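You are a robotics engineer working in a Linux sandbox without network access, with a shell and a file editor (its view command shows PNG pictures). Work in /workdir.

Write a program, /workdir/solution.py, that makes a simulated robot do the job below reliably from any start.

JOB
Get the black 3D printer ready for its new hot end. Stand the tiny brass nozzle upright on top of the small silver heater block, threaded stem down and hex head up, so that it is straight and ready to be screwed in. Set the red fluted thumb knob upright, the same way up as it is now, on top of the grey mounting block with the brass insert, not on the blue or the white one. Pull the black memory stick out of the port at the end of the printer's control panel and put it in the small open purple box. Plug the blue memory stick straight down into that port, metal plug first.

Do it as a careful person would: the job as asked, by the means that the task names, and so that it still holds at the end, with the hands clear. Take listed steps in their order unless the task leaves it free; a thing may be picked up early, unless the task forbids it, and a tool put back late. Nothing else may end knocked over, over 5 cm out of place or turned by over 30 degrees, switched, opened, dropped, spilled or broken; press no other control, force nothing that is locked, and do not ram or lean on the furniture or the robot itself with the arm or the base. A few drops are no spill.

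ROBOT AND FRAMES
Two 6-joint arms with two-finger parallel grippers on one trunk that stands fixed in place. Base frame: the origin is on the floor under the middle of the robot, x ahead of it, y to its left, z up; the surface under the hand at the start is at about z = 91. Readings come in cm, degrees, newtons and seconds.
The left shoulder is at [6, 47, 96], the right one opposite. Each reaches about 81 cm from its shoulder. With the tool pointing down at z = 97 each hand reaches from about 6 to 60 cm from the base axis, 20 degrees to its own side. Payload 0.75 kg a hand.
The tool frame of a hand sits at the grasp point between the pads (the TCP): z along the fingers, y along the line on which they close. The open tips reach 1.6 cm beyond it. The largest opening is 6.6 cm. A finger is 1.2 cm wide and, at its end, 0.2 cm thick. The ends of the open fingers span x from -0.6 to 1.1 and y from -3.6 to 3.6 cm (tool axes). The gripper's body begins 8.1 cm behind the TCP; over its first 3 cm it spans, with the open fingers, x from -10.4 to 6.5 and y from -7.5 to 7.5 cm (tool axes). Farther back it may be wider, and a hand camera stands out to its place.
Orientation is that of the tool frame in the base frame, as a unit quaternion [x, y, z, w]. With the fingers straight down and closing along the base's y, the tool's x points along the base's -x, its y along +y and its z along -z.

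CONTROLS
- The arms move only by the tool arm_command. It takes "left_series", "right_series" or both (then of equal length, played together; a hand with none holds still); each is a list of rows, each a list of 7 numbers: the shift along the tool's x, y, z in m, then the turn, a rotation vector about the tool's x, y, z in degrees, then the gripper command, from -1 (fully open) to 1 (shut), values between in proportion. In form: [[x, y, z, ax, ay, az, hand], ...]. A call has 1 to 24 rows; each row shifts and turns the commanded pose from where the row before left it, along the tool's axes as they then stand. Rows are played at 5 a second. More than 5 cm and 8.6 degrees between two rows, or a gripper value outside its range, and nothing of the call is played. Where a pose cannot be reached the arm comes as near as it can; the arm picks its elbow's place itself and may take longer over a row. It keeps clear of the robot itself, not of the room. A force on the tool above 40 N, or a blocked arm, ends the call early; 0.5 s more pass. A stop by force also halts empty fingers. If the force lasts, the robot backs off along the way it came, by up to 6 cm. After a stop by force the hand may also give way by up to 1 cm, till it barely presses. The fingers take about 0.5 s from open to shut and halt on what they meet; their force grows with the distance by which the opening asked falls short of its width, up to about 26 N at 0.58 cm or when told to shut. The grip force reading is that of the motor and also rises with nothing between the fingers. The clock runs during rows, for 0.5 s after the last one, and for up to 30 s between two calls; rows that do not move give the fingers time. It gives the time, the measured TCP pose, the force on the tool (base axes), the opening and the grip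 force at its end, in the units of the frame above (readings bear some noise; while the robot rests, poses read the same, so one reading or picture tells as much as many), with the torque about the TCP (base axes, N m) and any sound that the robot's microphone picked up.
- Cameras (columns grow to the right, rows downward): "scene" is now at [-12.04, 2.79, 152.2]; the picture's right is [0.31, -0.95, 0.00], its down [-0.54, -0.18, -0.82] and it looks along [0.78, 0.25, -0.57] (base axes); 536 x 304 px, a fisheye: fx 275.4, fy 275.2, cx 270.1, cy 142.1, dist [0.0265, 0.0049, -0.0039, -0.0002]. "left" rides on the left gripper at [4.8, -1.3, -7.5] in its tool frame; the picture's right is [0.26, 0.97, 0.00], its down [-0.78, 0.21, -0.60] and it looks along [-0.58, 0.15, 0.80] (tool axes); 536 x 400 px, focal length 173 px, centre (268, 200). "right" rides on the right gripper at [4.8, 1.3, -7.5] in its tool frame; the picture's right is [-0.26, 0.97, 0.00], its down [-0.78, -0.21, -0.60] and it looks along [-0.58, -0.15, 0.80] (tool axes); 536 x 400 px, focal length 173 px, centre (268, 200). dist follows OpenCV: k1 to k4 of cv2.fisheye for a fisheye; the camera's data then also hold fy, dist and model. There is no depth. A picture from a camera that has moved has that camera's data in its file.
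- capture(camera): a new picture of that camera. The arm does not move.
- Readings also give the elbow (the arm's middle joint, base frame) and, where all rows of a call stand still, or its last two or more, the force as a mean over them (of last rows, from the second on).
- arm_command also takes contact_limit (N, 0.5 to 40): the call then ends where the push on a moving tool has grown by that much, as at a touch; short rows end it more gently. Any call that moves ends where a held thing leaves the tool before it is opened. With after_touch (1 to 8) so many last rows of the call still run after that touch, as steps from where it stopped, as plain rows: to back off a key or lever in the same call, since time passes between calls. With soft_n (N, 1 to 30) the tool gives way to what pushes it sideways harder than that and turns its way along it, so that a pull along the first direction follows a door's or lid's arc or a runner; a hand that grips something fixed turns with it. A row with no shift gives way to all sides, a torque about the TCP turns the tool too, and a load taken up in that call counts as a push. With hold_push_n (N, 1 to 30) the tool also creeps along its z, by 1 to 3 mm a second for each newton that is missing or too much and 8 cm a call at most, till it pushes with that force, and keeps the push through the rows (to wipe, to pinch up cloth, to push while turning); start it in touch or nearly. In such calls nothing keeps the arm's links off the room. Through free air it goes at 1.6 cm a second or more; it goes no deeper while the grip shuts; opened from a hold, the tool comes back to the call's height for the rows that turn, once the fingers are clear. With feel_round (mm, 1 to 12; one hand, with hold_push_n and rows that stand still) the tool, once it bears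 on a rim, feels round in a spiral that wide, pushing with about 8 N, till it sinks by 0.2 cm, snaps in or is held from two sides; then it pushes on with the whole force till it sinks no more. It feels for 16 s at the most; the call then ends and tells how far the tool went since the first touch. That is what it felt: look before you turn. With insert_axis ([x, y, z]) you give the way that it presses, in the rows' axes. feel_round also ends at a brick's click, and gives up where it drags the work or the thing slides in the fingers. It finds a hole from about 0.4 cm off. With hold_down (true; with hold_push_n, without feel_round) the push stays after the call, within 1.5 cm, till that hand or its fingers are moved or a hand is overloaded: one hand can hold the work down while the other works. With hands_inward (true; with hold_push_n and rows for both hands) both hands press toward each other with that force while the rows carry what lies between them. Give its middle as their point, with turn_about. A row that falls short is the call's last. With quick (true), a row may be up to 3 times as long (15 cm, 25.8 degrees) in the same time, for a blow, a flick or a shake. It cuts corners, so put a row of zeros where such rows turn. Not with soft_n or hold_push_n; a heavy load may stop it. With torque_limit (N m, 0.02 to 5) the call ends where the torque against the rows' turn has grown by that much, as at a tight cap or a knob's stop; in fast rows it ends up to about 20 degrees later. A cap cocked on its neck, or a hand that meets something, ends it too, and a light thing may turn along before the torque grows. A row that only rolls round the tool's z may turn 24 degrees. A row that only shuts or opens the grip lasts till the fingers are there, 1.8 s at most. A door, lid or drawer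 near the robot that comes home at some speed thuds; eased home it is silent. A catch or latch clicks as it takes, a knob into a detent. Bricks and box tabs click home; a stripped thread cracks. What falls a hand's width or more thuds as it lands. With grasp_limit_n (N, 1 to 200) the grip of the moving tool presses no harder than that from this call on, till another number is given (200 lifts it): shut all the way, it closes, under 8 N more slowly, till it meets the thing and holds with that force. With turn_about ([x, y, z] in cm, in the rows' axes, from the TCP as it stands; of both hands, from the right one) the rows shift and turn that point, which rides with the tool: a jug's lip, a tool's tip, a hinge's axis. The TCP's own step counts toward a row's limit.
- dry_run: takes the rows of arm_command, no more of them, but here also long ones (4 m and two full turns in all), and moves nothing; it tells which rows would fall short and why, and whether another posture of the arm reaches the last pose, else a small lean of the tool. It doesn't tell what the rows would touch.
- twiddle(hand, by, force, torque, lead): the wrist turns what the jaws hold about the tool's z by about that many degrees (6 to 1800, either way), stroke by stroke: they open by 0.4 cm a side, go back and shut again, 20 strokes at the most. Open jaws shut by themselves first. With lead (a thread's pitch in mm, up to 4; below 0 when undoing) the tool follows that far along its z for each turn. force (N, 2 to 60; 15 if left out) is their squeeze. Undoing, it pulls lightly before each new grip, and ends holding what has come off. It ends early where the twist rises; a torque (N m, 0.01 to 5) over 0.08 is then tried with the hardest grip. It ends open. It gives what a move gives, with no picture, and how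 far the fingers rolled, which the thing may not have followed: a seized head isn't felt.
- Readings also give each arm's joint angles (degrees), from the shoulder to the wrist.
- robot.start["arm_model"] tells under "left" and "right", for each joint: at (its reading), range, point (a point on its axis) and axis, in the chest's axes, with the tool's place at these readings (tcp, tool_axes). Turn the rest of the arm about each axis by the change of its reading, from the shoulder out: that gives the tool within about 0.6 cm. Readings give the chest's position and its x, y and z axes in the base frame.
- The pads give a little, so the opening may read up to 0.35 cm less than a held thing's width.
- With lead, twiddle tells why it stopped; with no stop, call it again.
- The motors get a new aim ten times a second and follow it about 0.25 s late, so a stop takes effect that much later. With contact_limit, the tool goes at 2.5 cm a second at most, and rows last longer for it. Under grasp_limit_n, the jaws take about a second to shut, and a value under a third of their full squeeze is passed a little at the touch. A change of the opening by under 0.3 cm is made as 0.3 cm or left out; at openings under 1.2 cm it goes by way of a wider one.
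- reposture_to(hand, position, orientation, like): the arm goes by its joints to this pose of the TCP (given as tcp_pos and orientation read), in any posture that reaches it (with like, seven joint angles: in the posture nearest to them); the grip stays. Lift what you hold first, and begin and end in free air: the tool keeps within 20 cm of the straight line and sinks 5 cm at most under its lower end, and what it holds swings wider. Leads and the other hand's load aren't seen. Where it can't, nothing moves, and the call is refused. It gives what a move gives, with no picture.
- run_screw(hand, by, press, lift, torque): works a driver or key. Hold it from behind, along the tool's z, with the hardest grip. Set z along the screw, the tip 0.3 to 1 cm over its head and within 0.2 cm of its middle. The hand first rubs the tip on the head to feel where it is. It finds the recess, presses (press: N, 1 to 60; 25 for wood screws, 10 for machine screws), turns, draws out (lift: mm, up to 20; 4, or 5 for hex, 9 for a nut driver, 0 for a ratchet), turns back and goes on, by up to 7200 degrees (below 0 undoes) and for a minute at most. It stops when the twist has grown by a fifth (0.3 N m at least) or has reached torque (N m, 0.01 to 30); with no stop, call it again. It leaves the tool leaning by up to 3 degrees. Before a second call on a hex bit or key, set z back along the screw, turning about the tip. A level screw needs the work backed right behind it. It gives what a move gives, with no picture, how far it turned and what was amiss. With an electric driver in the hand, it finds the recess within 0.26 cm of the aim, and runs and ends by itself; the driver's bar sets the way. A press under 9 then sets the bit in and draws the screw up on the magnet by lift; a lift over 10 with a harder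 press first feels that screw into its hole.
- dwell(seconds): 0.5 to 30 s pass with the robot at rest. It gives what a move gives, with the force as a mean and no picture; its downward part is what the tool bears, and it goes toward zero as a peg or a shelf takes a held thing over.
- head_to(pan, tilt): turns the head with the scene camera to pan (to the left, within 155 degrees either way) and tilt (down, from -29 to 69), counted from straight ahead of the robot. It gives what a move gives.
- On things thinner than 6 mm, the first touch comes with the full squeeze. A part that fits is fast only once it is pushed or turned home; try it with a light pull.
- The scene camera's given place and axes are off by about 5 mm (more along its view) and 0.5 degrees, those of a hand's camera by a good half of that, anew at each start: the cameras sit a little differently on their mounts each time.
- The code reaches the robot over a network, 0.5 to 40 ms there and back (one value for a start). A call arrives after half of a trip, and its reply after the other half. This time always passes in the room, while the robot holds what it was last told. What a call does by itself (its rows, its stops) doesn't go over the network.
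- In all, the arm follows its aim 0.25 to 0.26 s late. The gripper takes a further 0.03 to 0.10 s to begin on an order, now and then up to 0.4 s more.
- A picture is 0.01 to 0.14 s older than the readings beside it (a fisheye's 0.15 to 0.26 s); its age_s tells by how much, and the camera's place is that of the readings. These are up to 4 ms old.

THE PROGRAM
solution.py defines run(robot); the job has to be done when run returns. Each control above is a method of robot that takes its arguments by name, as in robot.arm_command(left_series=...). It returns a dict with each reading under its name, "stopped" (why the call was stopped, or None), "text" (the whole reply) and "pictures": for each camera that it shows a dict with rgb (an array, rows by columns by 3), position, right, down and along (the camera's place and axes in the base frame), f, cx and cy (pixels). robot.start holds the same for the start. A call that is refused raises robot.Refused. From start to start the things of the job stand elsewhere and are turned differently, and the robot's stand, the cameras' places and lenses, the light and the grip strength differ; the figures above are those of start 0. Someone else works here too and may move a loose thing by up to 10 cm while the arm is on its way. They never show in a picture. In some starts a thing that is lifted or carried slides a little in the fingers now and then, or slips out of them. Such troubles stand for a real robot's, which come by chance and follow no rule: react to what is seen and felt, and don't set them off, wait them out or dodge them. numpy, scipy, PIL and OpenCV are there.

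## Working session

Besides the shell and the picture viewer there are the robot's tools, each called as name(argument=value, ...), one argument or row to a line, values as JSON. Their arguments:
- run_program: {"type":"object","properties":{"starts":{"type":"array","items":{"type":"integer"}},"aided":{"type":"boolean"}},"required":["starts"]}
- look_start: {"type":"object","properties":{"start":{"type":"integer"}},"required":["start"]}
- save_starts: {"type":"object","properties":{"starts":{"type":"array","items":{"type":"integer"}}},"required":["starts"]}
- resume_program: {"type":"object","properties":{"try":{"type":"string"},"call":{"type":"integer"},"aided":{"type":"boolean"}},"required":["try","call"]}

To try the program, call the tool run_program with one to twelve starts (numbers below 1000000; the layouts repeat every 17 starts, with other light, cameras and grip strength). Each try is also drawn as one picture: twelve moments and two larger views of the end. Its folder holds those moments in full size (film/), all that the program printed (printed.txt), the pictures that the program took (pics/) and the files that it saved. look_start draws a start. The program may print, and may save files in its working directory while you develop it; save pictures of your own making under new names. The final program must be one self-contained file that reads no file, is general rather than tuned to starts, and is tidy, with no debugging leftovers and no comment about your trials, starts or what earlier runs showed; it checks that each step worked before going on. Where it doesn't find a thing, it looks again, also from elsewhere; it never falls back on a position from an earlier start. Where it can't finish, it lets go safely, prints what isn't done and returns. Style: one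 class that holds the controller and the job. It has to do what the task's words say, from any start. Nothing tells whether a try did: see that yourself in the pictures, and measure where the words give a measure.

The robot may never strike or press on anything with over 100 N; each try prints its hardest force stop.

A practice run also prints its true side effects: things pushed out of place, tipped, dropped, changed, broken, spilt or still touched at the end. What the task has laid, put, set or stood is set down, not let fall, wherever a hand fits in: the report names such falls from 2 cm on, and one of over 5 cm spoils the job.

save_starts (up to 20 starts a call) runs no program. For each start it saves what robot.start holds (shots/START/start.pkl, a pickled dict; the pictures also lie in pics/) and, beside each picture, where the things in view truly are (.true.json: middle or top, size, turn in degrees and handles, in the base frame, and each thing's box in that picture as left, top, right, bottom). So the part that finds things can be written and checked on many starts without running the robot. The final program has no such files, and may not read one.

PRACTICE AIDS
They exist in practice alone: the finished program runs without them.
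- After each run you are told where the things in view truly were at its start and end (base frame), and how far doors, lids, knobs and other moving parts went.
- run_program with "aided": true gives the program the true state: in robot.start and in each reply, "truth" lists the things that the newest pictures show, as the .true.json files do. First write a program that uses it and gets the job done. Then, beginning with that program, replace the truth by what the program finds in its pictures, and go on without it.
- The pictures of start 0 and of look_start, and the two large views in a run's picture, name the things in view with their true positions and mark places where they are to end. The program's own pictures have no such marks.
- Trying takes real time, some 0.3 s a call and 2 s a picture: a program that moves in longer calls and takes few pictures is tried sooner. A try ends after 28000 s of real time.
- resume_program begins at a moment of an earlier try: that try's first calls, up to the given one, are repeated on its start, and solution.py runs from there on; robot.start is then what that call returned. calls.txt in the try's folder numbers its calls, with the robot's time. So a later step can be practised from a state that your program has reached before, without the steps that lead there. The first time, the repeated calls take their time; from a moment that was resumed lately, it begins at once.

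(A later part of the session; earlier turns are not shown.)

```bash
cd /workdir; cat dev/src/40_reach.py; cat dev/hooks.py; cat dev/debug.py; cat dev/lg.sh; cat dev/sum.py
```

```text
# ---------------------------------------------------------------- reach, room and grips

PAD = np.array((0.36, 0.0, 1.6))                             # middle of the fingers' ends, in the tool frame
TIP = block((-0.6, 1.1), (0, 0.25), (1.2, 1.6))              # what bears at a finger's end; more than shows
SLACK = np.array((0.12, 1.15, 0.25, 0.15, 0.15, 0.15)) * DEG  # half the band in which friction holds a joint
DROOP = np.array((0, 0.95, 0.0, 0, 0, 0)) * DEG              # middle of that band
HOVER = 7.0                                                  # how far off the hand looks before it closes in
LIFT = 2.5                                                   # how much of that way is straight up
NEAR = 1.0                                                   # how much of it is left to the shoulder alone
GAP = 1.1                                                    # how much wider than a thing the fingers open


def make_arm(start, hand):
    arm = arm_geometry(start, hand)
    arm.errors, arm.palm = arm_errors(), palm_shape(hand)
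    arm.finger_points, arm.palm_points = scatter([solid(TIP), *fingers_shape(0.0)[::2]], 0.55), scatter(arm.palm, 1.6)
    arm.play, arm.grip, arm.load = np.zeros(6), -1.0, None
    arm.home = np.array((-np.sign(arm.shoulder[1]) * 15, -28, 106, 0, 100, 0)) * DEG
    return arm


def arm_shape(arm):
    """The hand and the two long links as they stand."""
    frames = true_frames(arm, arm.joints)
    links = [moved([solid(block((-4.5, 4.5), (-4.5, 4.5), (-3, length + 3)))], frames[i])[0]
             for i, length in ((1, arm.upper), (2, arm.fore))]
    return moved(fingers_shape(round(arm.width, 2)) + arm.palm, frames[-1]) + links


def room(arm, joints, widths, obstacles, floor=None):
    """The least room to spare (cm) around an arm, for each of a stack of postures.

    With a floor, the arm's load counts too, and all of it has to stay above that height.
    """
    frames = true_frames(arm, joints)
    finger = arm.finger_points + np.reshape(widths, (-1, 1, 1)) / 2 * Y
    parts = [(apply(frames[-1], points), 0.1 + 0.05 * (PAD[2] - points[..., 2]))
             for points in (finger, finger * (1, -1, 1), arm.palm_points)]
    for i, skip in ((1, 5), (2, 1)):
        parts.append((np.linspace(frames[i][:, :3, 3], frames[i + 1][:, :3, 3], 11, axis=1)[:, skip:], 5.0))
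    if arm.load and floor:
        parts.append((apply(frames[-1] @ arm.load.pose, arm.load.thing.body[0].points), 0.3))
    spare = [(distance(obstacles, points.reshape(-1, 3), 7.5 if np.ndim(wanted) == 0 else 3.5)
              .reshape(points.shape[:2]) - wanted).min(1) for points, wanted in parts]
    if floor:
        spare += [points[..., 2].min(1) - floor for points, _ in parts]
    return np.min(spare, 0)


def effort(arm, joints):
    """How awkward postures are for an arm; inf where they are impossible."""
    _, _, elbow, forearm, wrist, roll = np.moveaxis(joints, -1, 0) / DEG
    poses, corners = true_frames(arm, joints)[-1], np.vstack([part.points for part in arm.palm])
    lowest = (poses[..., 2, :3] @ corners.T).min(-1) + poses[..., 2, 3] - BENCH
    with np.errstate(invalid="ignore"):
        fine = (((joints > arm.limits[:, 0] + 5 * DEG) & (joints < arm.limits[:, 1] - 5 * DEG)).all(-1)
                & (elbow > 17) & (wrist > 14) & (lowest > 0.7))
    cost = ((np.maximum(55 - elbow, 0) / 25) ** 2 + (np.maximum(35 - wrist, 0) / 15) ** 2 + (forearm / 70) ** 2
            + (roll / 130) ** 2 + (np.maximum(2.5 - lowest, 0) / 1.2) ** 2)
    return np.where(fine, cost, np.inf)


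def sweep(joints, others):
    """About how far (cm) the hand swings between postures."""
    return (np.abs(np.subtract(others, joints)) * (60, 60, 40, 20, 22, 10)).sum(-1)


def radius_of(arm, joints):
    return norm((forward(arm, joints)[..., :3, 3] - arm.shoulder)[..., :2])


def raised(arm, joints, height):
    """Readings with the hand lifted by the shoulder alone, which near the bench is straight up."""
    return joints - np.multiply.outer(height / radius_of(arm, joints), (0, 1, 0, 0, 0, 0))


def above(arm, poses, height, slant=0.0):
    """Readings on the way to or from tool poses: straight up at first, then back so that the camera sees the place.

    With a slant, the hand also draws back the way its fingers point, as beside a wall.
    """
    poses = poses.copy()
    poses[..., :2, 3] -= np.expand_dims(slant, -1) * np.clip(height - NEAR, 0, LIFT) * poses[..., :2, 2]
    if height <= LIFT:
        return raised(arm, readings_for(arm, poses), height)
    poses[..., :3, 3] += LIFT * Z + (height - LIFT) * unit(Z - poses[..., :3, 2] - 0.6 * poses[..., :3, 0])
    return readings_for(arm, poses)


def ease(arm, poses, widths, obstacles, slants=0.0):
    """What it costs an arm to work at each tool pose, and to come and go there; inf where it cannot."""
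    cost, tightest = effort(arm, readings_for(arm, poses)), np.ones(len(poses))
    for height in (0, NEAR, LIFT, (LIFT + HOVER) / 2, HOVER):
        joints = above(arm, poses, height, slants)
        live = np.isfinite(cost + effort(arm, joints))
        if live.any():
            tightest[live] = np.minimum(tightest[live], room(arm, joints[live], widths[live], obstacles))
        cost[~live | (tightest < -0.15)] = np.inf
    return cost + 3 * (1 - tightest) ** 2


def pinch(points, yaws, leans, depth):
    """Tool poses that close about points, from every yaw and lean (degrees), with the tips depth beyond them."""
    poses = (turn("z", np.array(yaws)[:, None] * DEG) @ turn("y", (180 - np.array(leans)) * DEG)
             @ shift(*depth * Z - PAD)).reshape(-1, 4, 4)
    return np.concatenate([shift(*point) @ poses for point in points])


def choices(poses, cost=0.0, width=0.0, slant=0.0):
    """A stack of poses, each with a cost and, for grips, the width held and the slant of the way there."""
    zeros = np.zeros(len(poses))
    return SimpleNamespace(poses=poses, cost=cost + zeros, width=width + zeros, slant=slant + zeros)


def grips_of(name):
    """The ways to hold a thing, as tool poses in its frame."""
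    if name == "nozzle":
        poses = pinch([(0, 0, 1.35)], range(0, 360, 10), range(-140, 141, 7), 0.55)
        corner = (1 - np.cos(6 * np.arctan2(poses[:, 1, 1], poses[:, 0, 1]) + np.pi)) / 2
        cost = 0.3 * corner + (np.arcsin(poses[:, 2, 0]) / DEG + 20) ** 2 / 40 ** 2
        shy = poses @ shift(z=-0.2)
        shy[:, :3, 3] -= 0.38 * np.sign(poses[:, 2, :1]) * poses[:, :3, 0]
        return choices(np.concatenate([poses, shy]), np.r_[cost, cost + 0.8], 0.85, np.repeat((0, 1), len(poses)))
    if name == "knob":
        poses = pinch([(0, 0, 0.55)], range(0, 360, 15), range(-56, 57, 7), 0.35)
        return choices(poses, (np.arcsin(poses[:, 2, 0]) / DEG + 10) ** 2 / 45 ** 2, 4.0)
    along = (4.2,) if name == "black stick" else (1.7, 2.0, 3.2)
    poses = pinch([(0, 0, z) for z in along], range(0, 360, 90), range(-180, 180, 6), 0.9)
    return choices(poses, 0.0, np.where(np.abs(poses[:, 0, 1]) > 0.5, 1.8, 0.9))


def tail_grips():
    """The ways to push or pull a stick: by its wide faces, from behind."""
    poses = pinch([(0, 0, 3.9)], (0, 180), range(-36, 37, 6), 0.6)
    return choices(poses, (np.arcsin(poses[:, 2, 0]) / DEG + 15) ** 2 / 25 ** 2, 0.9)


def sharing(grips, arm, other, grip):
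    """Those of an arm's grips that leave room for another arm to take the thing by a grip."""
    fingers = [solid(np.vstack([shut.points, wide.points])) for shut, wide in zip(fingers_shape(0.8), fingers_shape(4.4))]
    finger = arm.finger_points + grips.width[:, None, None] / 2 * Y
    points = np.concatenate([finger, finger * (1, -1, 1), np.tile(arm.palm_points, (len(finger), 1, 1))], 1)
    gaps = distance(moved(fingers + other.palm, grip), apply(grips.poses, points).reshape(-1, 3))
    spare = (gaps.reshape(len(points), -1) - 0.2 * (PAD[2] - points[..., 2])).min(1)
    return select(choices(grips.poses, grips.cost + 25 * np.maximum(0.6 - spare, 0) ** 2, grips.width), spare > 0.1)


def fitting(grips, pose):
    """The grips that close level and from above on a thing at a pose, raised clear of the bench."""
    tools = pose @ grips.poses
    tools[:, 2, 3] += np.maximum(BENCH + 0.08 - apply(tools, TIP)[..., 2].min(1), 0)
    return select(choices(invert(pose) @ tools, grips.cost, grips.width, grips.slant),
                  (np.abs(tools[:, 2, 1]) < 0.1) & (tools[:, 2, 2] < -0.5))


def upright(height):
    """Goals for a thing that is to stand on the middle of another, turned any way."""
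    return choices(shift(z=height) @ turn("z", np.arange(0, 360, 10) * DEG))


def laid(thing, height, headings):
    """Goals for a stick that is to be laid down plug first, the flatter the better."""
    poses, costs = [], []
    for slope, roll in itertools.product(range(0, 61, 6), range(0, 360, 90)):
        pose = turn("y", (90 - slope) * DEG) @ turn("z", roll * DEG)
        pose = shift(-2.55, 0, height - apply(pose, thing.body[0].points)[:, 2].min()) @ pose
        poses.append(turn("z", np.array(headings) * DEG) @ pose)
        costs += [(slope / 22) ** 2] * len(headings)
    return choices(np.concatenate(poses), np.array(costs))


def grounded(thing, pose):
    """A thing's pose, shifted so that it rests at the origin."""
    return shift(*-pose[:2, 3], -apply(pose, thing.body[0].points)[:, 2].min()) @ pose


def on(pose, goals):
    """Goals given in a frame, in the base frame."""
    return choices(pose @ goals.poses, goals.cost)
def tpose(n):
    t = TRUTH.get(n)
    return '%s c%s tilt %s yaw %s z%s' % (n, t['centre'], t.get('tilt'), t.get('yaw'), t.get('foot_top_z')) if t else n + ' ?'
def _st(s, a): return 'tip %s F %s w %.2f' % (apply(s.tool(a), PAD), a.force, a.width)
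wrap('plan', lambda s, p, th, pose, *a: p and (not th.spot or pose is th.spot.pose) and say('plan', th.name, p.arm.hand, '%.1f' % p.cost, 'z', (pose @ p.grip)[:3, 2], 'xz %.1f' % (pose @ p.grip)[2, 0], '->', (p.goal @ p.grip)[:3, 2]))
wrap('settle', lambda s, r, a, g, *x, **k: say('settled', pose_error(s.tool(a) @ shift(*PAD), g @ shift(*PAD)) * [1, 1, 1, 57, 57, 57], _st(s, a)))
wrap('glide', lambda s, r, a, g, *x, **k: say('glided', pose_error(s.tool(a) @ shift(*PAD), g @ shift(*PAD)) * [1, 1, 1, 57, 57, 57], _st(s, a), r or ''))
wrap('travel', lambda s, r, a, q: say('travelled', a.hand, (a.joints - q) / DEG))
wrap('open_to', lambda s, r, a, w: say('open %.2f' % w, _st(s, a)))
def _pre(s, v, l): l.before = l.pose
def _post(s, r, v, l):
    P = v.tool @ l.pose; t = TRUTH.get(l.thing.name)
    say('load', l.seen and 'sup %.2f strain %.0f' % (l.seen.support, l.seen.strain), 'slid', pose_error(l.before, l.pose) * [1, 1, 1, 57, 57, 57], 'err', terr(l.thing, P), 'tilt %.1f' % (np.arccos(P[2, 2]) / DEG), t and t.get('tilt'))
wrap('sight_load_', _post, _pre)
wrap('find', None, lambda s, th: th.merit < SURE and say('find', th.name, '%.2f' % th.merit))
wrap('sink', lambda s, r, a, d, **k: say('sank %.2f of %.2f' % (r, d), _st(s, a), LOG[-1][2].get(a.hand + '_mean force')))
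_sl = Job.sight_load
def _sl2(s, v, l): _pre(s, v, l); _sl(v, l); _post(s, None, v, l)
Job.sight_load = _sl2

def _sticks(s, *a, **k): say('   truth:', tpose('black stick') if s.things['black stick'].merit < 1 else tpose('blue stick'))
wrap('leave_in_port', _sticks)
wrap('sight_port', lambda s, r, v: say('port', r is not None and ((r[:3, 3] - TRUTH.get('printer', {}).get('top', 0)), (r - s.seat())[:3, 3])))
wrap('sight_plugged', lambda s, r, t: say('plugged at', r is not None and pose_error(s.seat(), r) * [1, 1, 1, 57, 57, 57], tpose(t.name)))
wrap('lower', lambda s, r, a, t: say('   lowered', tpose(a.load.thing.name)))
for _n in ('stands', 'stowed', 'plugged'): wrap(_n, lambda s, r, t, _n=_n: say('==', _n, t.name, r, tpose(t.name)))
for _n in ('stand', 'stow', 'plug', 'hand_over', 'insert', 'pull', 'push_home', 'unload'): wrap(_n, None, lambda s, *a, _n=_n: say('====', _n))
_print = print
def print(*a, **k):
    if 'file' not in k: say('PRINT', *a); sys.exc_info()[0] and say(traceback.format_exc()[-700:])
    _print(*a, **k)
import sys


# ======== DEV ONLY ========
import pickle, time, traceback
np.set_printoptions(linewidth=200, suppress=True, precision=2)
TN = {'brass nozzle':'nozzle','heater block':'heater','red fluted knob':'knob','grey mounting block':'grey block','purple project box':'box','blue memory stick':'blue stick','black memory stick':'black stick','printer one stick port':'printer'}
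LOG = []; TRUTH = {}; TXT = open('log.txt', 'w')
def say(*a):
    print('[%d]' % len(LOG), *a, file=TXT); TXT.flush()
class Spy:
    def __init__(s, r): s.r = r; s.start = r.start; s.Refused = r.Refused; s.t = 0; s.clock = 0; s.tr(r.start)
    def tr(s, r):
        for t in r.get('truth', []):
            if t['name'] in TN: TRUTH[TN[t['name']]] = t
    def __getattr__(s, n):
        def f(**k):
            t = time.time(); r = getattr(s.r, n)(**k); s.t += time.time() - t; s.tr(r); s.clock = r.get('clock', s.clock)
            LOG.append((n, k, r))
            if r.get('stopped') or 'reach' in r.get('text', '') and n != 'dry_run': say('STOP', r['stopped'], r['text'][:160].split('\n')[0])
            return r
        return f
def terr(th, pose=None):
    t = TRUTH.get(th.name)
    if not t or (pose is None and not th.spot): return ''
    P = th.spot.pose if pose is None else pose
    if th.name == 'printer': return str((P[:2, 3] - t['top'][:2]).round(2))
    return str((apply(P, (0, 0, {'nozzle': 1., 'knob': 1., 'grey block': 1., 'heater': .55, 'box': 1.3}.get(th.name, 2.6))) - t['centre']).round(2))
def wrap(name, after=None, before=None):
    f = getattr(Job, name, None)
    if f is None: return
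    def g(self, *a, **k):
        if before: before(self, *a, **k)
        r = f(self, *a, **k)
        if after: after(self, r, *a, **k)
        return r
    setattr(Job, name, g)
wrap('study', lambda s, v, *a: say('view', v.camera, 'F' * any(p is None for p, _ in v.sightings), ' '.join('%s%s%.2f%s' % (t.name[:4], '*' if t.seen is v else '-', t.merit, terr(t) if t.seen is v else '') for t in s.things.values() if t.spot)))
STATE = []
wrap('study', lambda s, v, *a: hasattr(v, 'arm') and STATE.append(dict(call=len(LOG), camera=v.camera, pose=v.pose, tool=getattr(v, 'tool', None), screens=v.screens, width=v.arm and v.arm.width, truth=dict(TRUTH),
     load=v.arm and v.arm.load and (v.arm.load.thing.name, v.arm.load.pose), things={n: t.spot.pose for n, t in s.things.items() if t.spot})))
#HOOKS
def run(robot):
    spy = Spy(robot); t = time.time(); c = time.process_time(); job = Job(spy)
    try:
        (globals().get('experiment') or Job.run)(job)
    except Exception:
        traceback.print_exc(); say(traceback.format_exc())
    finally:
        print('calls %d pics %d clock %.0f real %.0f cpu %.0f' % (len(LOG), len(job.views), spy.clock, time.time() - t, time.process_time() - c))
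        for h, a in job.arms.items(): say(h, 'zero', a.errors.zero.value / DEG, 'base', a.errors.base.value * [1, 1, 1, 57, 57, 57], 'mount', a.errors.mount.value * [1, 1, 1, 57, 57, 57])
        say('final', ' '.join('%s %.2f %s' % (t.name, t.merit, terr(t)) for t in job.things.values()))
        for _, _, r in LOG:
            for p in r.get('pictures', {}).values(): p['rgb'] = cv2.imencode('.png', p['rgb'])[1]
        pickle.dump((robot.start, LOG), open('log.pkl', 'wb')); pickle.dump(STATE, open('state.pkl', 'wb'))
#!/bin/bash
# lg.sh RUN FROM TO
awk -v a=${2:-0} -v b=${3:-99999} '{ if (match($0,/^\[[0-9]+\]/)) n=substr($0,2,RLENGTH-2)+0; if (n>=a && n<=b) print }' /workdir/runs/$1/log.txt | sed -E 's/ (knob|box|grey|nozz|heat|blac|blue)-[0-9.]+//g; s/ +/ /g; s/\[ /[/g; s/ \]/]/g' | cut -c1-${W:-190} | grep -v "travelled\|\] open"
import sys,glob,pickle,re,numpy as np
for d in sorted(sum([glob.glob('/workdir/runs/'+a+'*') for a in sys.argv[1:]],[])):
    L=open(d+'/log.txt').read(); S=pickle.load(open(d+'/state.pkl','rb')); T=S[-1]['truth']
    if 'printer' not in T: print(d[14:],'unaided', L.count('==== pull')-1); continue
    c=lambda a,b,k='centre':(np.array(T[a]['centre'])-T[b][k]).round(1).tolist() if a in T and b in T else None
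    print(d[14:],'noz',c('nozzle','heater'),T['nozzle']['tilt'],'knob',c('knob','grey block'),T['knob']['tilt'],'black',c('black stick','box'),T['black stick']['tilt'],'blue',c('blue stick','printer','top'),T['blue stick']['tilt'],T['blue stick']['yaw'],'rim',L.count('==== pull')-1,'trouble',L.count('PRINT Trouble'))
```

```bash
cd /workdir; cat dev/src/20_shapes.py; cat /tmp/v1.py /tmp/v2.py
```

```text
# ---------------------------------------------------------------- what things look like


def paint(mix, hue=(0, 180), saturation=(0.28, 1), value=(0.2, 9), inset=0.0, signed=True):
    """A colour: its range, the mix of channels that is higher on it than on its ground, whether
    that can be relied on, and how far inside (px) its edges show."""
    return dict(mix=np.array(mix, float), hue=hue, saturation=saturation, value=value, inset=inset, signed=signed)


PAINTS = {
    "red": paint((1, -0.7, -0.5), (357, 15), inset=0.28),
    "blue": paint((-1, 0, 0.9), (222, 16), inset=0.58),
    "purple": paint((0, -1.2, 0.9), (265, 22), value=(0.1, 9), inset=0.3),
    "brass": paint((0.6, 0.4, -1.1), (43, 17), (0.2, 1), inset=0.2),
    "held brass": paint((0.15, 0.05, -0.9), (43, 180), (0, 1), (0, 9), inset=0.1),
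    "orange": paint((1, 0, -1), (20, 12)),
    "green": paint((-1, 1.5, -0.5), (130, 30), (0.2, 1)),
    "cyan": paint((-1, 0, 1), (202, 18), (0.15, 1)),
    "grey": paint((-0.4, -0.4, -0.4), saturation=(0, 0.25), value=(0.3, 0.84), inset=0.12),
    "black": paint((-0.33, -0.33, -0.33), saturation=(0, 1), value=(0, 0.4), inset=0.12),
    "silver": paint((0.33, 0.33, 0.33), saturation=(0, 0.35), value=(0.36, 9), inset=-0.1),
    "bench": paint((0.33, 0.33, 0.33), saturation=(0, 0.18), value=(0.7, 9)),
    "steel": paint((0.5, 0.5, 0.5), saturation=(0, 0.25), value=(0.3, 9), signed=False),
}

BENCH = 91.0
SEAT, DEPTH = shift(z=5.5) @ turn("z", np.pi), 1.0  # a plugged stick in the printer's frame, and how deep it sits
STANDS = {"nozzle": ("heater", 1.05), "knob": ("grey block", 2.0)}  # what is to stand on what, and how high


def knob_shape():
    plate = prism([(2 * a - 0.17 * s * b, 2 * b + 0.17 * s * a) for a, b in polygon(1, 4) for s in (1, -1)], 0, 1.12)
    return [solid(plate, "red"), solid(apply(turn("z", np.pi / 4), plate), "red"),
            solid(prism(polygon(0.9), 1.12, 1.96), "red")]


def nozzle_shape(colour):
    head = np.vstack([prism(polygon(0.46, 6), 1.14, 1.55), prism(polygon(0.08, 6), 1.55, 1.98)])
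    return [solid(prism(polygon(0.29, 12), 0, 1.14), colour), solid(head, colour)]


def stick_shape(colour):
    """Upright, with the end of its plug at the origin."""
    half = np.array((0.89, 0.45, 2.0))
    body = np.vstack([block(*np.outer(half - 0.19 * (1 - axis), (-1, 1))) for axis in (X, Y, Z)])
    return [solid(body + 3.2 * Z, colour), solid(block((-0.6, 0.6), (-0.225, 0.225), (0, 1.2)), "steel")]


def heater_shape():
    return [solid(block((-0.98, 0.98), (-0.98, 0.98), (0, 1.0)), "steel")] + [
        solid(prism(polygon(0.3, 10) + middle, 1.08, 1.1), "steel") for middle in ((-0.4, 0), (0.5, 0.5))]


def mount_shape():
    return [solid(np.vstack([prism(rounded(4.2, 3.0, 0.41), 0, 1), prism(rounded(4.41, 3.21, 0.52), 0.11, 1.74),
                             prism(rounded(3.97, 2.77, 0.3), 1, 1.96)]), "grey")]


def box_shape():
    return [solid(prism(rounded(7.22, 5.18, 0.49), 0, 2.56), "purple")]


def box_walls():
    return [solid(block((-3.6, 3.6), (side * 2.32, side * 2.6), (0, 2.56))) for side in (1, -1)] + [
        solid(block((side * 3.33, side * 3.61), (-2.6, 2.6), (0, 2.56))) for side in (1, -1)]


def printer_shape():
    """With the bench under its port at the origin, and the panel running along x."""
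    panel = [(x, y, z) for x in (4, 34.2) for y, z in ((5.95, 0.4), (-1.5, 6.75), (-1.5, 0.4))]
    parts = [block((-0.95, 0.95), (-0.6, 0.6), (5.5, 6.4)), block((-2.5, 2.5), (-1.5, 1.5), (2, 5.5)), panel,
             block((-6, 36), (-57, -1.5), (2, 6)), block((-0.5, 30.5), (-44, -12.5), (6, 10)),
             block((-10, 40), (-38, -24), (28, 37)), block((-7, 37), (-38, -32), (60, 64))]
    for x in (-6.8, 36.8):
        parts += [block((x - 1, x + 1), (-5.2, -2.4), (4, 7.5)), block((0.9 * x - 0.9, 0.9 * x + 3.9), (-6.6, -1.8), (0, 2)),
                  np.vstack([block((x - 0.6, x + 0.6), (y - 0.7, y + 0.7), [z]) for y, z in ((-3.9, 7), (-34, 59.5))]),
                  block((0.9 * x + 0.2, 0.9 * x + 2.8), (-37, -32), (6, 62))]
    return [solid(points) for points in parts]


def marks_shape():
    """The number plate and the buttons on the printer's panel."""
    marks = (((6.1, -0.05, 5.25), block((-1.13, 1.13), (-1.13, 1.13), (-0.01, 0)), "cyan"),
             ((7.6, 3.45, 3.27), prism(polygon(0.78), -0.27, 0), "orange"),
             ((11.6, 2.66, 3.9), prism(polygon(0.75), -0.27, 0), "green"),
             ((32, 3.14, 3.45), prism(polygon(0.89), -0.27, 0), "red"))
    return [solid(apply(shift(*place) @ turn("x", -40 * DEG), points), colour) for place, points, colour in marks]


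def port_shape():
    """The bright ring round the port and the hole in it, in the frame of a stick that is plugged in."""
    return [solid(prism(rounded(2.0, 1.3, 0.25), DEPTH - 0.01, DEPTH), "silver"),
            solid(block((-0.7, 0.7), (-0.35, 0.35), (DEPTH, DEPTH + 0.01)), "black")]


@functools.lru_cache(maxsize=64)
def fingers_shape(width):
    """Both fingers, their ends first, in the tool frame."""
    neck = np.array([(-1.4, 0.36, -2), (1.77, 0.36, -2), (-1.4, 1.68, -2), (1.6, 1.68, -2)])
    end = np.vstack([block((-0.13, 0.85), (0.02, 0.16), [1.6]), neck])
    root = np.vstack([neck, block((-2.0, 2.3), (0.5, 2.3), [-3.6]),
                      block((-2.1, 3.0), (0.6, 2.4), (-5, -6.5)), block((-2.2, 2.2), (0.7, 2.4), [-8.1])])
    return [solid((points + (0, width / 2, 0)) * (1, side, 1), colour)
            for points, colour in ((end, "black"), (root, None)) for side in (1, -1)]


def palm_shape(hand):
    """Rail, motor, camera and bracket, in the tool frame."""
    side = -1.3 if hand == "left" else 1.3
    return [solid(block((-2.3, 2.3), (-7.5, 7.5), (-11.2, -8.1))),
            solid(block((-3, 3), (-3.4, 3.4), (-20, -11))),
            solid(block((-10.4, -2), (-2.7, 2.7), (-14.5, -9.6))),
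            solid(block((2, 6.5), (side - 1.2, side + 1.2), (-9.8, -7.4)))]


def kind(shape, rests, centre, reach):
    """What a thing looks like, the poses in which it may lie, its middle and its half size."""
    poses = []
    for tilt, yaws in rests:
        pose = tilt @ shift(*-np.array(centre, float))
        pose[2, 3] -= min(apply(pose, part.points)[:, 2].min() for part in shape)
        poses.append(turn("z", np.array(yaws) * DEG) @ pose)
    return SimpleNamespace(shape=shape, rests=poses, centre=np.array(centre, float), reach=reach)


def catalogue():
    level, flat, round_trip = np.eye(4), turn("x", 90 * DEG), range(0, 360, 15)
    lying = [(flat, round_trip), (turn("y", 90 * DEG), round_trip)]
    things = {
        "printer": kind(marks_shape(), [], (7.6, 3.45, 3.27), 0.7),
        "knob": kind(knob_shape(), [(level, (0, 15, 30)), (flat @ flat, (0, 15, 30))], (0, 0, 0.8), 1.7),
        "box": kind(box_shape(), [(level, range(0, 180, 12))], (0, 0, 1.5), 3.0),
        "blue stick": kind(stick_shape("blue"), lying, (0, 0, 3.2), 1.2),
        "grey block": kind(mount_shape(), [(level, range(0, 180, 12))], (0, 0, 1.0), 1.8),
        "nozzle": kind(nozzle_shape("brass"), [(level, (0, 30)), (turn("x", 86 * DEG), round_trip)], (0, 0, 1.05), 0.5),
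        "heater": kind(heater_shape(), [(level, round_trip)], (0, 0, 0.6), 1.1),
        "black stick": kind(stick_shape("black"), lying, (0, 0, 3.2), 1.2)}
    things["printer"].rests = [turn("z", np.arange(-40, 41, 5) * DEG) @ shift(-7.6, -3.45)]
    for name, thing in things.items():
        thing.name, thing.spot, thing.merit, thing.seen = name, None, 0.0, None
        thing.last_place, thing.tumbled, thing.refuted, thing.failed_grips = None, False, [], []
        thing.body, thing.held_shape = [solid(np.vstack([part.points for part in thing.shape]))], thing.shape
    things["nozzle"].held_shape = nozzle_shape("held brass")
    things["printer"].body, things["box"].body = printer_shape(), box_walls()
    return things
exec(open('/workdir/dev/replay.py').read())
d=sys.argv[1]; vs=views(d); calls=[int(a) for a in sys.argv[2:]]
T=catalogue(); out=[]
for v in vs:
    if v.call in calls and v.load:
        P=v.tool@v.load[1]; seat=v.things['printer']@SEAT
        c=apply(P,(0,0,1.3))
        out.append(patch(v,c,3.3,330,text=str(v.call)))
        out.append(patch(v,c,3.3,330,wires=[(T['blue stick'].shape,P),(port_shape(),seat,(0,0,255))]))
rows=[np.hstack(out[i:i+4]) for i in range(0,len(out)-len(out)%4,4)]
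cv2.imwrite('/workdir/v/m.png',np.vstack(rows))
exec(open('/workdir/dev/replay.py').read())
d=sys.argv[1]; vs=views(d); a,b=map(int,sys.argv[2:4])
for v in vs:
    if a<=v.call<=b and v.load and v.camera=='right':
        P=v.tool@v.load[1]; seat=v.things['printer']@SEAT; t=v.truth['blue stick']
        if P[2,3]<98: print(v.call,'est foot-seat',(P[:3,3]-seat[:3,3]),'est axis',P[:2,2]/DEG,'true c-port',np.array(t['centre'])-v.truth['printer']['top'],t['tilt'],t['yaw'],t['foot_top_z'],t['size'], 'lean',v.tool[:3,2])
print(t)
```

```bash
cd /workdir; W=150 dev/lg.sh 014_start28 0 200 | grep -v "sank\|settled\|glided" | head -90
```

```text
[0] view scene prin*0.58[0.55 -0.4] knob*0.65[0.76 -0.11 -0.] box*0.66[0.49 -0.43 -0.] blue*0.56[0.51 -0.14 0.05] grey*0.64[0.75 -0.21 -0.]
[0] view left F prin-0.58
[0] view right F prin*0.58[0.3 -0.2] box*0.72[0.32 -0.32 -0.] grey*0.64[0.41 -0.05 -0.] heat*0.49[0.31 -0.02 0.05]
[4] view scene prin*0.58[0.32 -0.17] knob*0.65[0.43 0.06 -0.] box*0.72[0.33 -0.3 -0.] blue*0.56[0.18 -0.01 0.05] grey*0.64[0.43 -0.01 -0.] heat*0.49[0
[6] view right prin*0.67[0.14 -0.01] knob*0.71[0.17 0.19 -0.] blue*0.63[0.04 0.08 0.05] grey*0.78[0.18 0.11 -0.] nozz*0.81[0.09 0.04 -0.] heat*0.62[0.
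[8] view right prin*0.76[0. -0.11] knob*0.71[-0.03 0.03 0.] blue*0.63[-0.1 -0.05 0.05] grey*0.78[-0. 0.03 -0.] nozz*0.81[-0.06 -0.06 -0.] heat*0.64[0.
[12] view left prin*0.76[-0.02 -0.01] knob*0.95[0.01 0.09 -0.] box*0.72[0.06 -0.1 0.] grey*0.85[0.01 0.08 -0.01] nozz*0.86[-0.01 0.02 -0.] heat*0.65[-
[14] view left prin-0.76 knob*0.95[0.06 0.02 -0.] blue*0.79[0.04 -0.02 0.05] grey*0.85[0.05 0.01 -0.01] nozz*0.86[0.02 -0.02 0.]
[16] view left prin-0.76 knob*0.95[0.11 -0.01 0.01] box*0.72[0.11 -0.15 0.] grey*0.85[0.12 -0.01 -0.01] nozz*0.86[0.09 -0.03 -0.] heat*0.65[0.06 0.02 
[16] find heater 0.65
[20] view right prin*0.76[0.11 -0.08] knob*0.95[0.14 -0.01 0.01] grey*0.85[0.17 -0.01 -0.01] heat*0.65[0.11 0.01 0.06]
[22] view right prin*0.76[0.11 -0.04] blue*0.79[0.15 -0. 0.05] grey*0.85[0.18 0.02 -0.01] nozz*0.86[0.14 -0. -0.] heat*0.65[0.13 0.03 0.05]
[24] view right prin*0.87[0.05 0.] grey*0.85[0.15 0.04 -0.01] heat*0.73[0.09 0.06 0.05]
[24] == stands nozzle False nozzle c[50.7, -12.9, 92.0] tilt 0 yaw -23.0 z[91.0, 93.0]
[24] ==== stand
[24] plan nozzle right 1.3 z [0.41 0.22 -0.88] xz -0.5 -> [0.43 0.19 -0.88]
[27] view right F prin*0.91[0.04 0.02] knob*0.95[0.13 0.07 0.01] blue*0.79[0.12 0.05 0.05] grey*0.85[0.15 0.06 -0.01] nozz*0.90[0.1 0.04 -0.] heat*0.7
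[29] view right F prin-0.91 blue*0.79[0.1 0.06 0.05] grey*0.81[0.11 0.09 -0.] nozz*0.90[0.09 0.06 -0.]
[36] load sup 0.51 strain 2 slid [-0.02 0.05 0.01 -0.28 -0.56 0.15] err [0.12 0.08 -0.05] tilt 0.6 5
[36] view right prin*0.91[0.01 0.01] knob*0.95[0.11 0.06 0.01] grey*0.81[0.13 0.06 -0.] heat*0.74[0.06 0.05 0.04]
[38] load sup 0.54 strain 1 slid [0. -0. 0.02 -0.29 -0.65 0.15] err [0.09 0.09 -0.02] tilt 2.9 5
[38] view right prin*0.91[-0.01 0.] grey*0.92[0.13 0.06 -0.] heat*0.74[0.06 0.04 0.04]
[43] lowered nozzle c[60.8, -16.6, 93.1] tilt 4 yaw -36.0 z[92.1, 94.2]
[46] view right prin*0.91[-0.03 -0.03] knob*0.95[0.1 0.03 0.01] grey*0.92[0.11 0.02 -0.] nozz*0.83[0.14 -0.09 -0.04] heat*0.74[0.04 0.01 0.04]
[46] == stands nozzle True nozzle c[60.7, -16.5, 93.1] tilt 0 yaw -36.0 z[92.1, 94.1]
[46] == stands knob False knob c[57.5, 5.8, 92.0] tilt 0 yaw 129.0 z[91.0, 93.0]
[46] ==== stand
[46] plan knob left 1.1 z [0.46 -0.34 -0.82] xz -0.6 -> [0.36 -0.45 -0.82]
[46] plan knob left 1.1 z [0.46 -0.34 -0.82] xz -0.6 -> [0.36 -0.45 -0.82]
[46] plan knob left 1.2 z [0.46 -0.34 -0.82] xz -0.6 -> [0.36 -0.45 -0.82]
[46] plan knob left 1.3 z [0.46 -0.34 -0.82] xz -0.6 -> [0.36 -0.45 -0.82]
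[50] view left prin-0.91 knob*0.95[0.07 0.02 0.01] grey*0.92[0.08 0.02 -0.] heat*0.74[0.02 0.01 0.04]
[52] view left F prin-0.91 knob*0.95[0.08 0.01 0.01]
[58] load sup 0.81 strain 5 slid [-0.09 0.01 -0.06 0.27 -1.03 -0.13] err [0.09 0.01 0.13] tilt 1.5 1
[58] view left prin*0.91[-0.06 -0.05] box*0.72[0.02 -0.13 0.] blue*0.79[0.07 -0.01 0.04]
[60] load sup 0.80 strain 0 slid [-0.02 0.01 0.01 0.03 0.06 -0.06] err [0.01 -0.03 0.13] tilt 2.1 1
[60] view left prin*0.91[-0.07 -0.06] blue*0.79[0.07 -0.02 0.04] nozz*0.83[0.15 -0.1 -0.11] heat*0.74[-0. -0.02 0.04]
[65] lowered knob c[47.1, 0.0, 92.0] tilt 0 yaw 114.0 z[91.0, 93.0]
[68] view left prin*0.91[-0.05 -0.05] knob*0.91[-0.03 -0.01 0.05] box*0.72[0.01 -0.12 -0.] blue*0.79[0.08 -0.01 0.04] grey*0.92[0.07 -0.02 -0.] nozz*0
[68] plan knob right 4.1 z [0.69 0.3 -0.66] xz -0.7 -> [0.58 0.48 -0.66]
[74] view right prin-0.91 knob*0.91[-0.03 -0. 0.06] blue*0.79[0.09 0.01 0.04] grey*0.92[0.08 -0. -0.01] nozz*0.83[0.13 -0.1 -0.05] heat*0.74[0. -0.01 
[76] view right prin-0.91 knob*0.91[-0.02 -0. 0.05] blue*0.79[0.09 0.01 0.04] heat*0.74[0. -0. 0.05]
[84] load sup 0.65 strain 2 slid [-0.01 -0.04 0.02 0.14 -1.04 -0.11] err [0.1 0.01 0.02] tilt 0.5 1
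[84] view right prin-0.91 grey*0.92[0.08 0. -0.01]
[86] load sup 0.78 strain 1 slid [-0.04 0.01 0. -0.07 -0.57 0.07] err [0.11 -0.02 0.08] tilt 2.5 1
[86] view right prin-0.91
[90] lowered knob c[64.3, -6.7, 94.1] tilt 2 yaw 130.0 z[93.0, 95.1]
[93] view right prin-0.91 knob*0.91[0.12 0.01 -0.01]
[93] == stands knob True knob c[64.3, -6.7, 94.0] tilt 0 yaw 130.0 z[93.0, 95.0]
[93] == stowed black stick False black stick c[51.0, -24.6, 99.1] tilt 0 yaw -180.0 z[96.5, 101.7]
[93] ==== stow
[93] find box 0.72
[95] view right prin-0.91 knob*0.91[0.15 0. -0.07] box*0.93[0.03 -0.06 0.] heat*0.51[-0.05 -0.05 0.05]
[95] plan black stick right 4.7 z [0.31 0.01 -0.95] xz -0.3 -> [-0.1 -0.66 -0.75]
[98] view right prin*0.91[-0.04 -0.04] knob*0.91[0.12 -0.01 -0.06] grey*0.92[0.08 0.02 -0.01] nozz*0.83[0.12 -0.09 -0.01] heat*0.62[0.01 0.02 0.04]
[103] ==== pull
[108] load sup 0.52 strain 16 slid [0.21 -0.06 0.47 -0.01 3.07 0.13] err [0.08 -0.15 -0.19] tilt 50.8 48
[108] view right prin-0.91 box*0.93[0.05 -0.06 0.01]
[110] load None slid [0. 0. 0. -0. -0. -0.] err [0.1 -0.17 -0.18] tilt 45.6 43
[110] view right prin-0.91 box*0.93[0.05 -0.07 0.01]
[114] lowered black stick c[38.3, -33.0, 93.7] tilt 45 yaw -87.0 z[91.2, 96.2]
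[117] view right prin-0.91 box*0.93[0.05 -0.07 0.01]
[119] view right prin-0.91 knob*0.91[0.11 -0.03 -0.04] box*0.93[0.06 -0.05 0.01] heat*0.62[0.05 0.07 0.04]
[119] == stowed black stick True black stick c[38.3, -32.1, 92.3] tilt 90 yaw -86.0 z[91.4, 93.2]
[119] == plugged blue stick False blue stick c[50.4, 7.1, 91.4] tilt 90 yaw 70.0 z[91.0, 91.9]
[119] ==== plug
[120] plan blue stick left 3.1 z [0.39 -0.14 -0.91] xz -0.4 -> [-0.54 -0.76 -0.36]
[123] view left F prin-0.91 blue*0.86[0.08 0.01 0.05]
[125] view left F prin-0.91 blue*0.65[0.06 -0.11 0.05]
[126] find blue stick 0.65
[128] view left F prin*0.91[-0.04 -0.02] knob*0.91[0.08 -0.03 -0.02] blue*0.77[0.04 -0.04 0.05] grey*0.92[0.08 0.03 -0.] nozz*0.83[0.13 -0.07 -0.01] h
[128] plan blue stick left 3.5 z [0.55 -0.22 -0.81] xz -0.6 -> [-0.56 -0.72 -0.41]
[131] view left prin*0.91[-0.03 -0.02] knob*0.91[0.07 -0.03 -0.02] blue*0.86[0.04 -0.03 0.05] nozz*0.83[0.13 -0.07 -0.01] heat*0.62[0.02 0.04 0.05]
[133] view left F prin-0.91 knob*0.91[0.07 -0.03 -0.01] blue*0.86[0.05 -0.03 0.05] grey*0.92[0.09 0.03 -0.]
[137] ==== hand_over
[138] load sup 0.81 strain 2 slid [-0.03 0.01 0.01 0.23 0.22 0.34] err [0.09 -0.04 -0.01] tilt 90.6 90
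[138] view left prin*0.91[-0.02 -0.02] nozz*0.83[0.14 -0.07 -0.02] heat*0.62[0.02 0.04 0.05]
[144] load sup 0.56 strain 4 slid [0.05 -0.01 0. -0.16 1.22 -0.1] err [0.03 0.08 0.06] tilt 61.5 63
[144] view left prin-0.91 box*0.93[0.04 -0.03 0.01]
[145] view right prin-0.91 blue*0.86[0.06 0.06 0.04]
[147] load sup 0.62 strain 1 slid [-0.01 -0.02 -0.01 -0.11 0.73 -0.1] err [0.13 -0.05 0.09] tilt 62.1 63
[147] view left prin-0.91 box*0.93[0.04 -0.05 0.01]
[148] view right prin-0.91 blue*0.86[0.15 -0.04 0.12]
[156] ==== insert
[159] load sup 0.48 strain 0 slid [0.22 0. 0.35 -0.09 1.16 0.03] err [-0.07 -0.05 0.06] tilt 1.9 2
[159] view right prin*0.91[-0.01 -0.05] knob*0.91[0.08 -0.07 -0.01] grey*0.92[0.1 0. -0.] nozz*0.83[0.14 -0.1 -0.02] heat*0.62[0.02 0.02 0.06]
[161] load sup 0.47 strain 5 slid [0.07 0.04 0.07 -0.32 -0.02 0.07] err [-0.16 -0.06 0.22] tilt 2.3 3
[161] view right prin-0.91 knob*0.91[0.09 -0.07 -0.01] grey*0.92[0.1 0. -0.] nozz*0.83[0.14 -0.1 -0.02] heat*0.64[0.03 0.03 0.06]
[161] port (array([-0.01, -0.03, 0.01]), array([0. , 0.05, 0.]))
[169] load sup 0.42 strain 1 slid [0.01 -0.03 -0.01 -0.05 0.02 -0.05] err [-0.13 -0.07 0.23] tilt 0.4 1
```

```bash
cd /workdir; grep -n "Trouble" runs/014_start21/log.txt | head; n=$(grep "Trouble" runs/014_start21/log.txt | head -1 | sed -E 's/^\[([0-9]+)\].*/\1/'); W=200 dev/lg.sh 014_start21 $((n-16)) $((n+22))
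```

```text
78:[75] PRINT Trouble: the fingers missed the black stick.
[59] settled [-0.05 0.03 -0.7 0.22 0.92 -0.44] tip [57.7 18.45 93.98] F [-21.4 13.1 -4.6] w 3.76
[60] sank 0.04 of 0.60 tip [57.83 18.32 93.94] F [-1.8 1.1 4.1] w 3.76 None
[61] sank 0.56 of 0.20 tip [57.7 18.41 93.38] F [-22.4 14.7 -4.7] w 3.76 None
[62] sank 0.01 of 0.20 tip [57.73 18.39 93.37] F [-15.5 8.3 -0.6] w 3.76 None
[62] lowered knob c[57.0, 18.2, 94.0] tilt 1 yaw 77.0 z[93.0, 95.0]
[65] view left prin-0.78 knob*0.95[0.59 0.21 0.11]
[65] == stands knob True knob c[57.0, 18.2, 94.0] tilt 0 yaw 77.0 z[93.0, 95.0]
[65] == stowed black stick False black stick c[46.0, -9.6, 99.1] tilt 0 yaw -180.0 z[96.5, 101.7]
[65] ==== stow
[65] plan black stick right 6.7 z [0.41 0. -0.91] xz -0.4 -> [-0.19 0.36 -0.91]
[69] view right prin*0.83[0.64 0.05] knob*0.95[0.6 0.18 0.02] grey*0.84[0.63 0.18 0.01]
[71] settled [0.13 0.06 -0.89 -0.97 0.46 0.01] tip [46.75 -9.62 100.74] F [1.6 3.1 6.5] w 3.61
[72] sank 0.62 of 0.64 tip [46.68 -9.67 100.12] F [1.7 2.8 6.9] w 3.61 None
[73] sank 0.81 of 0.27 tip [46.73 -9.67 99.31] F [-3.1 -3.1 1.1] w 3.61 None
[75] glided [0.19 -0.01 -0.22 -0.28 0.02 -0.23] tip [45.02 -9.61 104.21] F [-0.4 0.4 -8.5] w 2.01 
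[75] PRINT Trouble: the fingers missed the black stick.
[75] Traceback (most recent call last):
 File "solution.py", line 1778, in attempt
 return action(*things)
 File "solution.py", line 1849, in g
 r = f(self, *a, **k)
 File "solution.py", line 1677, in stow
 self.unplug(arm, stick, grip)
 ~~~~~~~~~~~^^^^^^^^^^^^^^^^^^
 File "solution.py", line 1631, in unplug
 self.grasp(arm, stick, self.seat(), grip, 0.9)
 ~~~~~~~~~~^^^^^^^^^^^^^^^^^^^^^^^^^^^^^^^^^^^^
 File "solution.py", line 1479, in grasp
 raise RuntimeError(f"the fingers missed the {thing.name}")
RuntimeError: the fingers missed the black stick

[75] == stowed black stick False black stick c[46.0, -9.6, 99.1] tilt 0 yaw -180.0 z[96.5, 101.7]
[75] ==== stow
[78] view right prin*0.83[0.63 0.04] knob*0.95[0.59 0.17 0.] grey*0.84[0.62 0.17 0.02]
[78] port False
[78] plan black stick right 7.4 z [0.31 0. -0.95] xz 0.3 -> [-0.28 0.52 -0.81]
[82] view right prin*0.83[0.63 0.02] knob*0.95[0.61 0.14 -0.] blue*0.91[0.62 0.13 0.03] grey*0.84[0.63 0.14 0.02] nozz*0.95[0.58 0.14 0.04] heat*0.83[0.61 0.1 0.02]
[85] settled [-0.01 0.1 -0.83 -0.63 0.62 -0.26] tip [46.81 -9.69 100.66] F [-4.5 -5.9 0.2] w 3.61
[86] sank 0.75 of 0.58 tip [46.82 -9.53 99.91] F [-10.8 -13.7 -4.8] w 3.61 None
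[87] ==== pull
[88] sank -0.95 of -0.80 tip [46.77 -9.65 100.86] F [9.6 10.9 -0.4] w 0.80 None
[89] sank -0.64 of -0.80 tip [46.67 -9.69 101.49] F [5.3 4.9 -5.3] w 0.80 None
[92] load sup 0.67 strain 2 slid [0.08 0.01 0.06 -0.15 0.64 -0.06] err [0.7 0.02 0.08] tilt 53.5 53
[92] view right prin-0.83 knob*0.95[0.62 0.15 -0.02] box*0.92[0.61 0.08 0.02] blue*0.91[0.62 0.13 0.04] nozz*0.95[0.58 0.14 0.04] heat*0.83[0.61 0.1 0.02]
[94] load None slid [0. 0. 0. -0. -0. -0.] err [0.62 -0.02 0.05] tilt 54.9 55
[94] view right prin-0.83 knob*0.95[0.62 0.15 -0.02] box*0.92[0.61 0.09 0.03] blue*0.91[0.62 0.13 0.04] nozz*0.95[0.59 0.14 0.04] heat*0.83[0.6 0.1 0.02]
[96] settled [-0.07 0.02 -0.59 -0.81 0.21 -0.08] tip [35.32 3.1 94.27] F [5.1 6.1 4.6] w 0.80
[97] sank 0.18 of 0.49 tip [35.29 3.06 94.08] F [1.4 1.5 5.7] w 0.80 None
```

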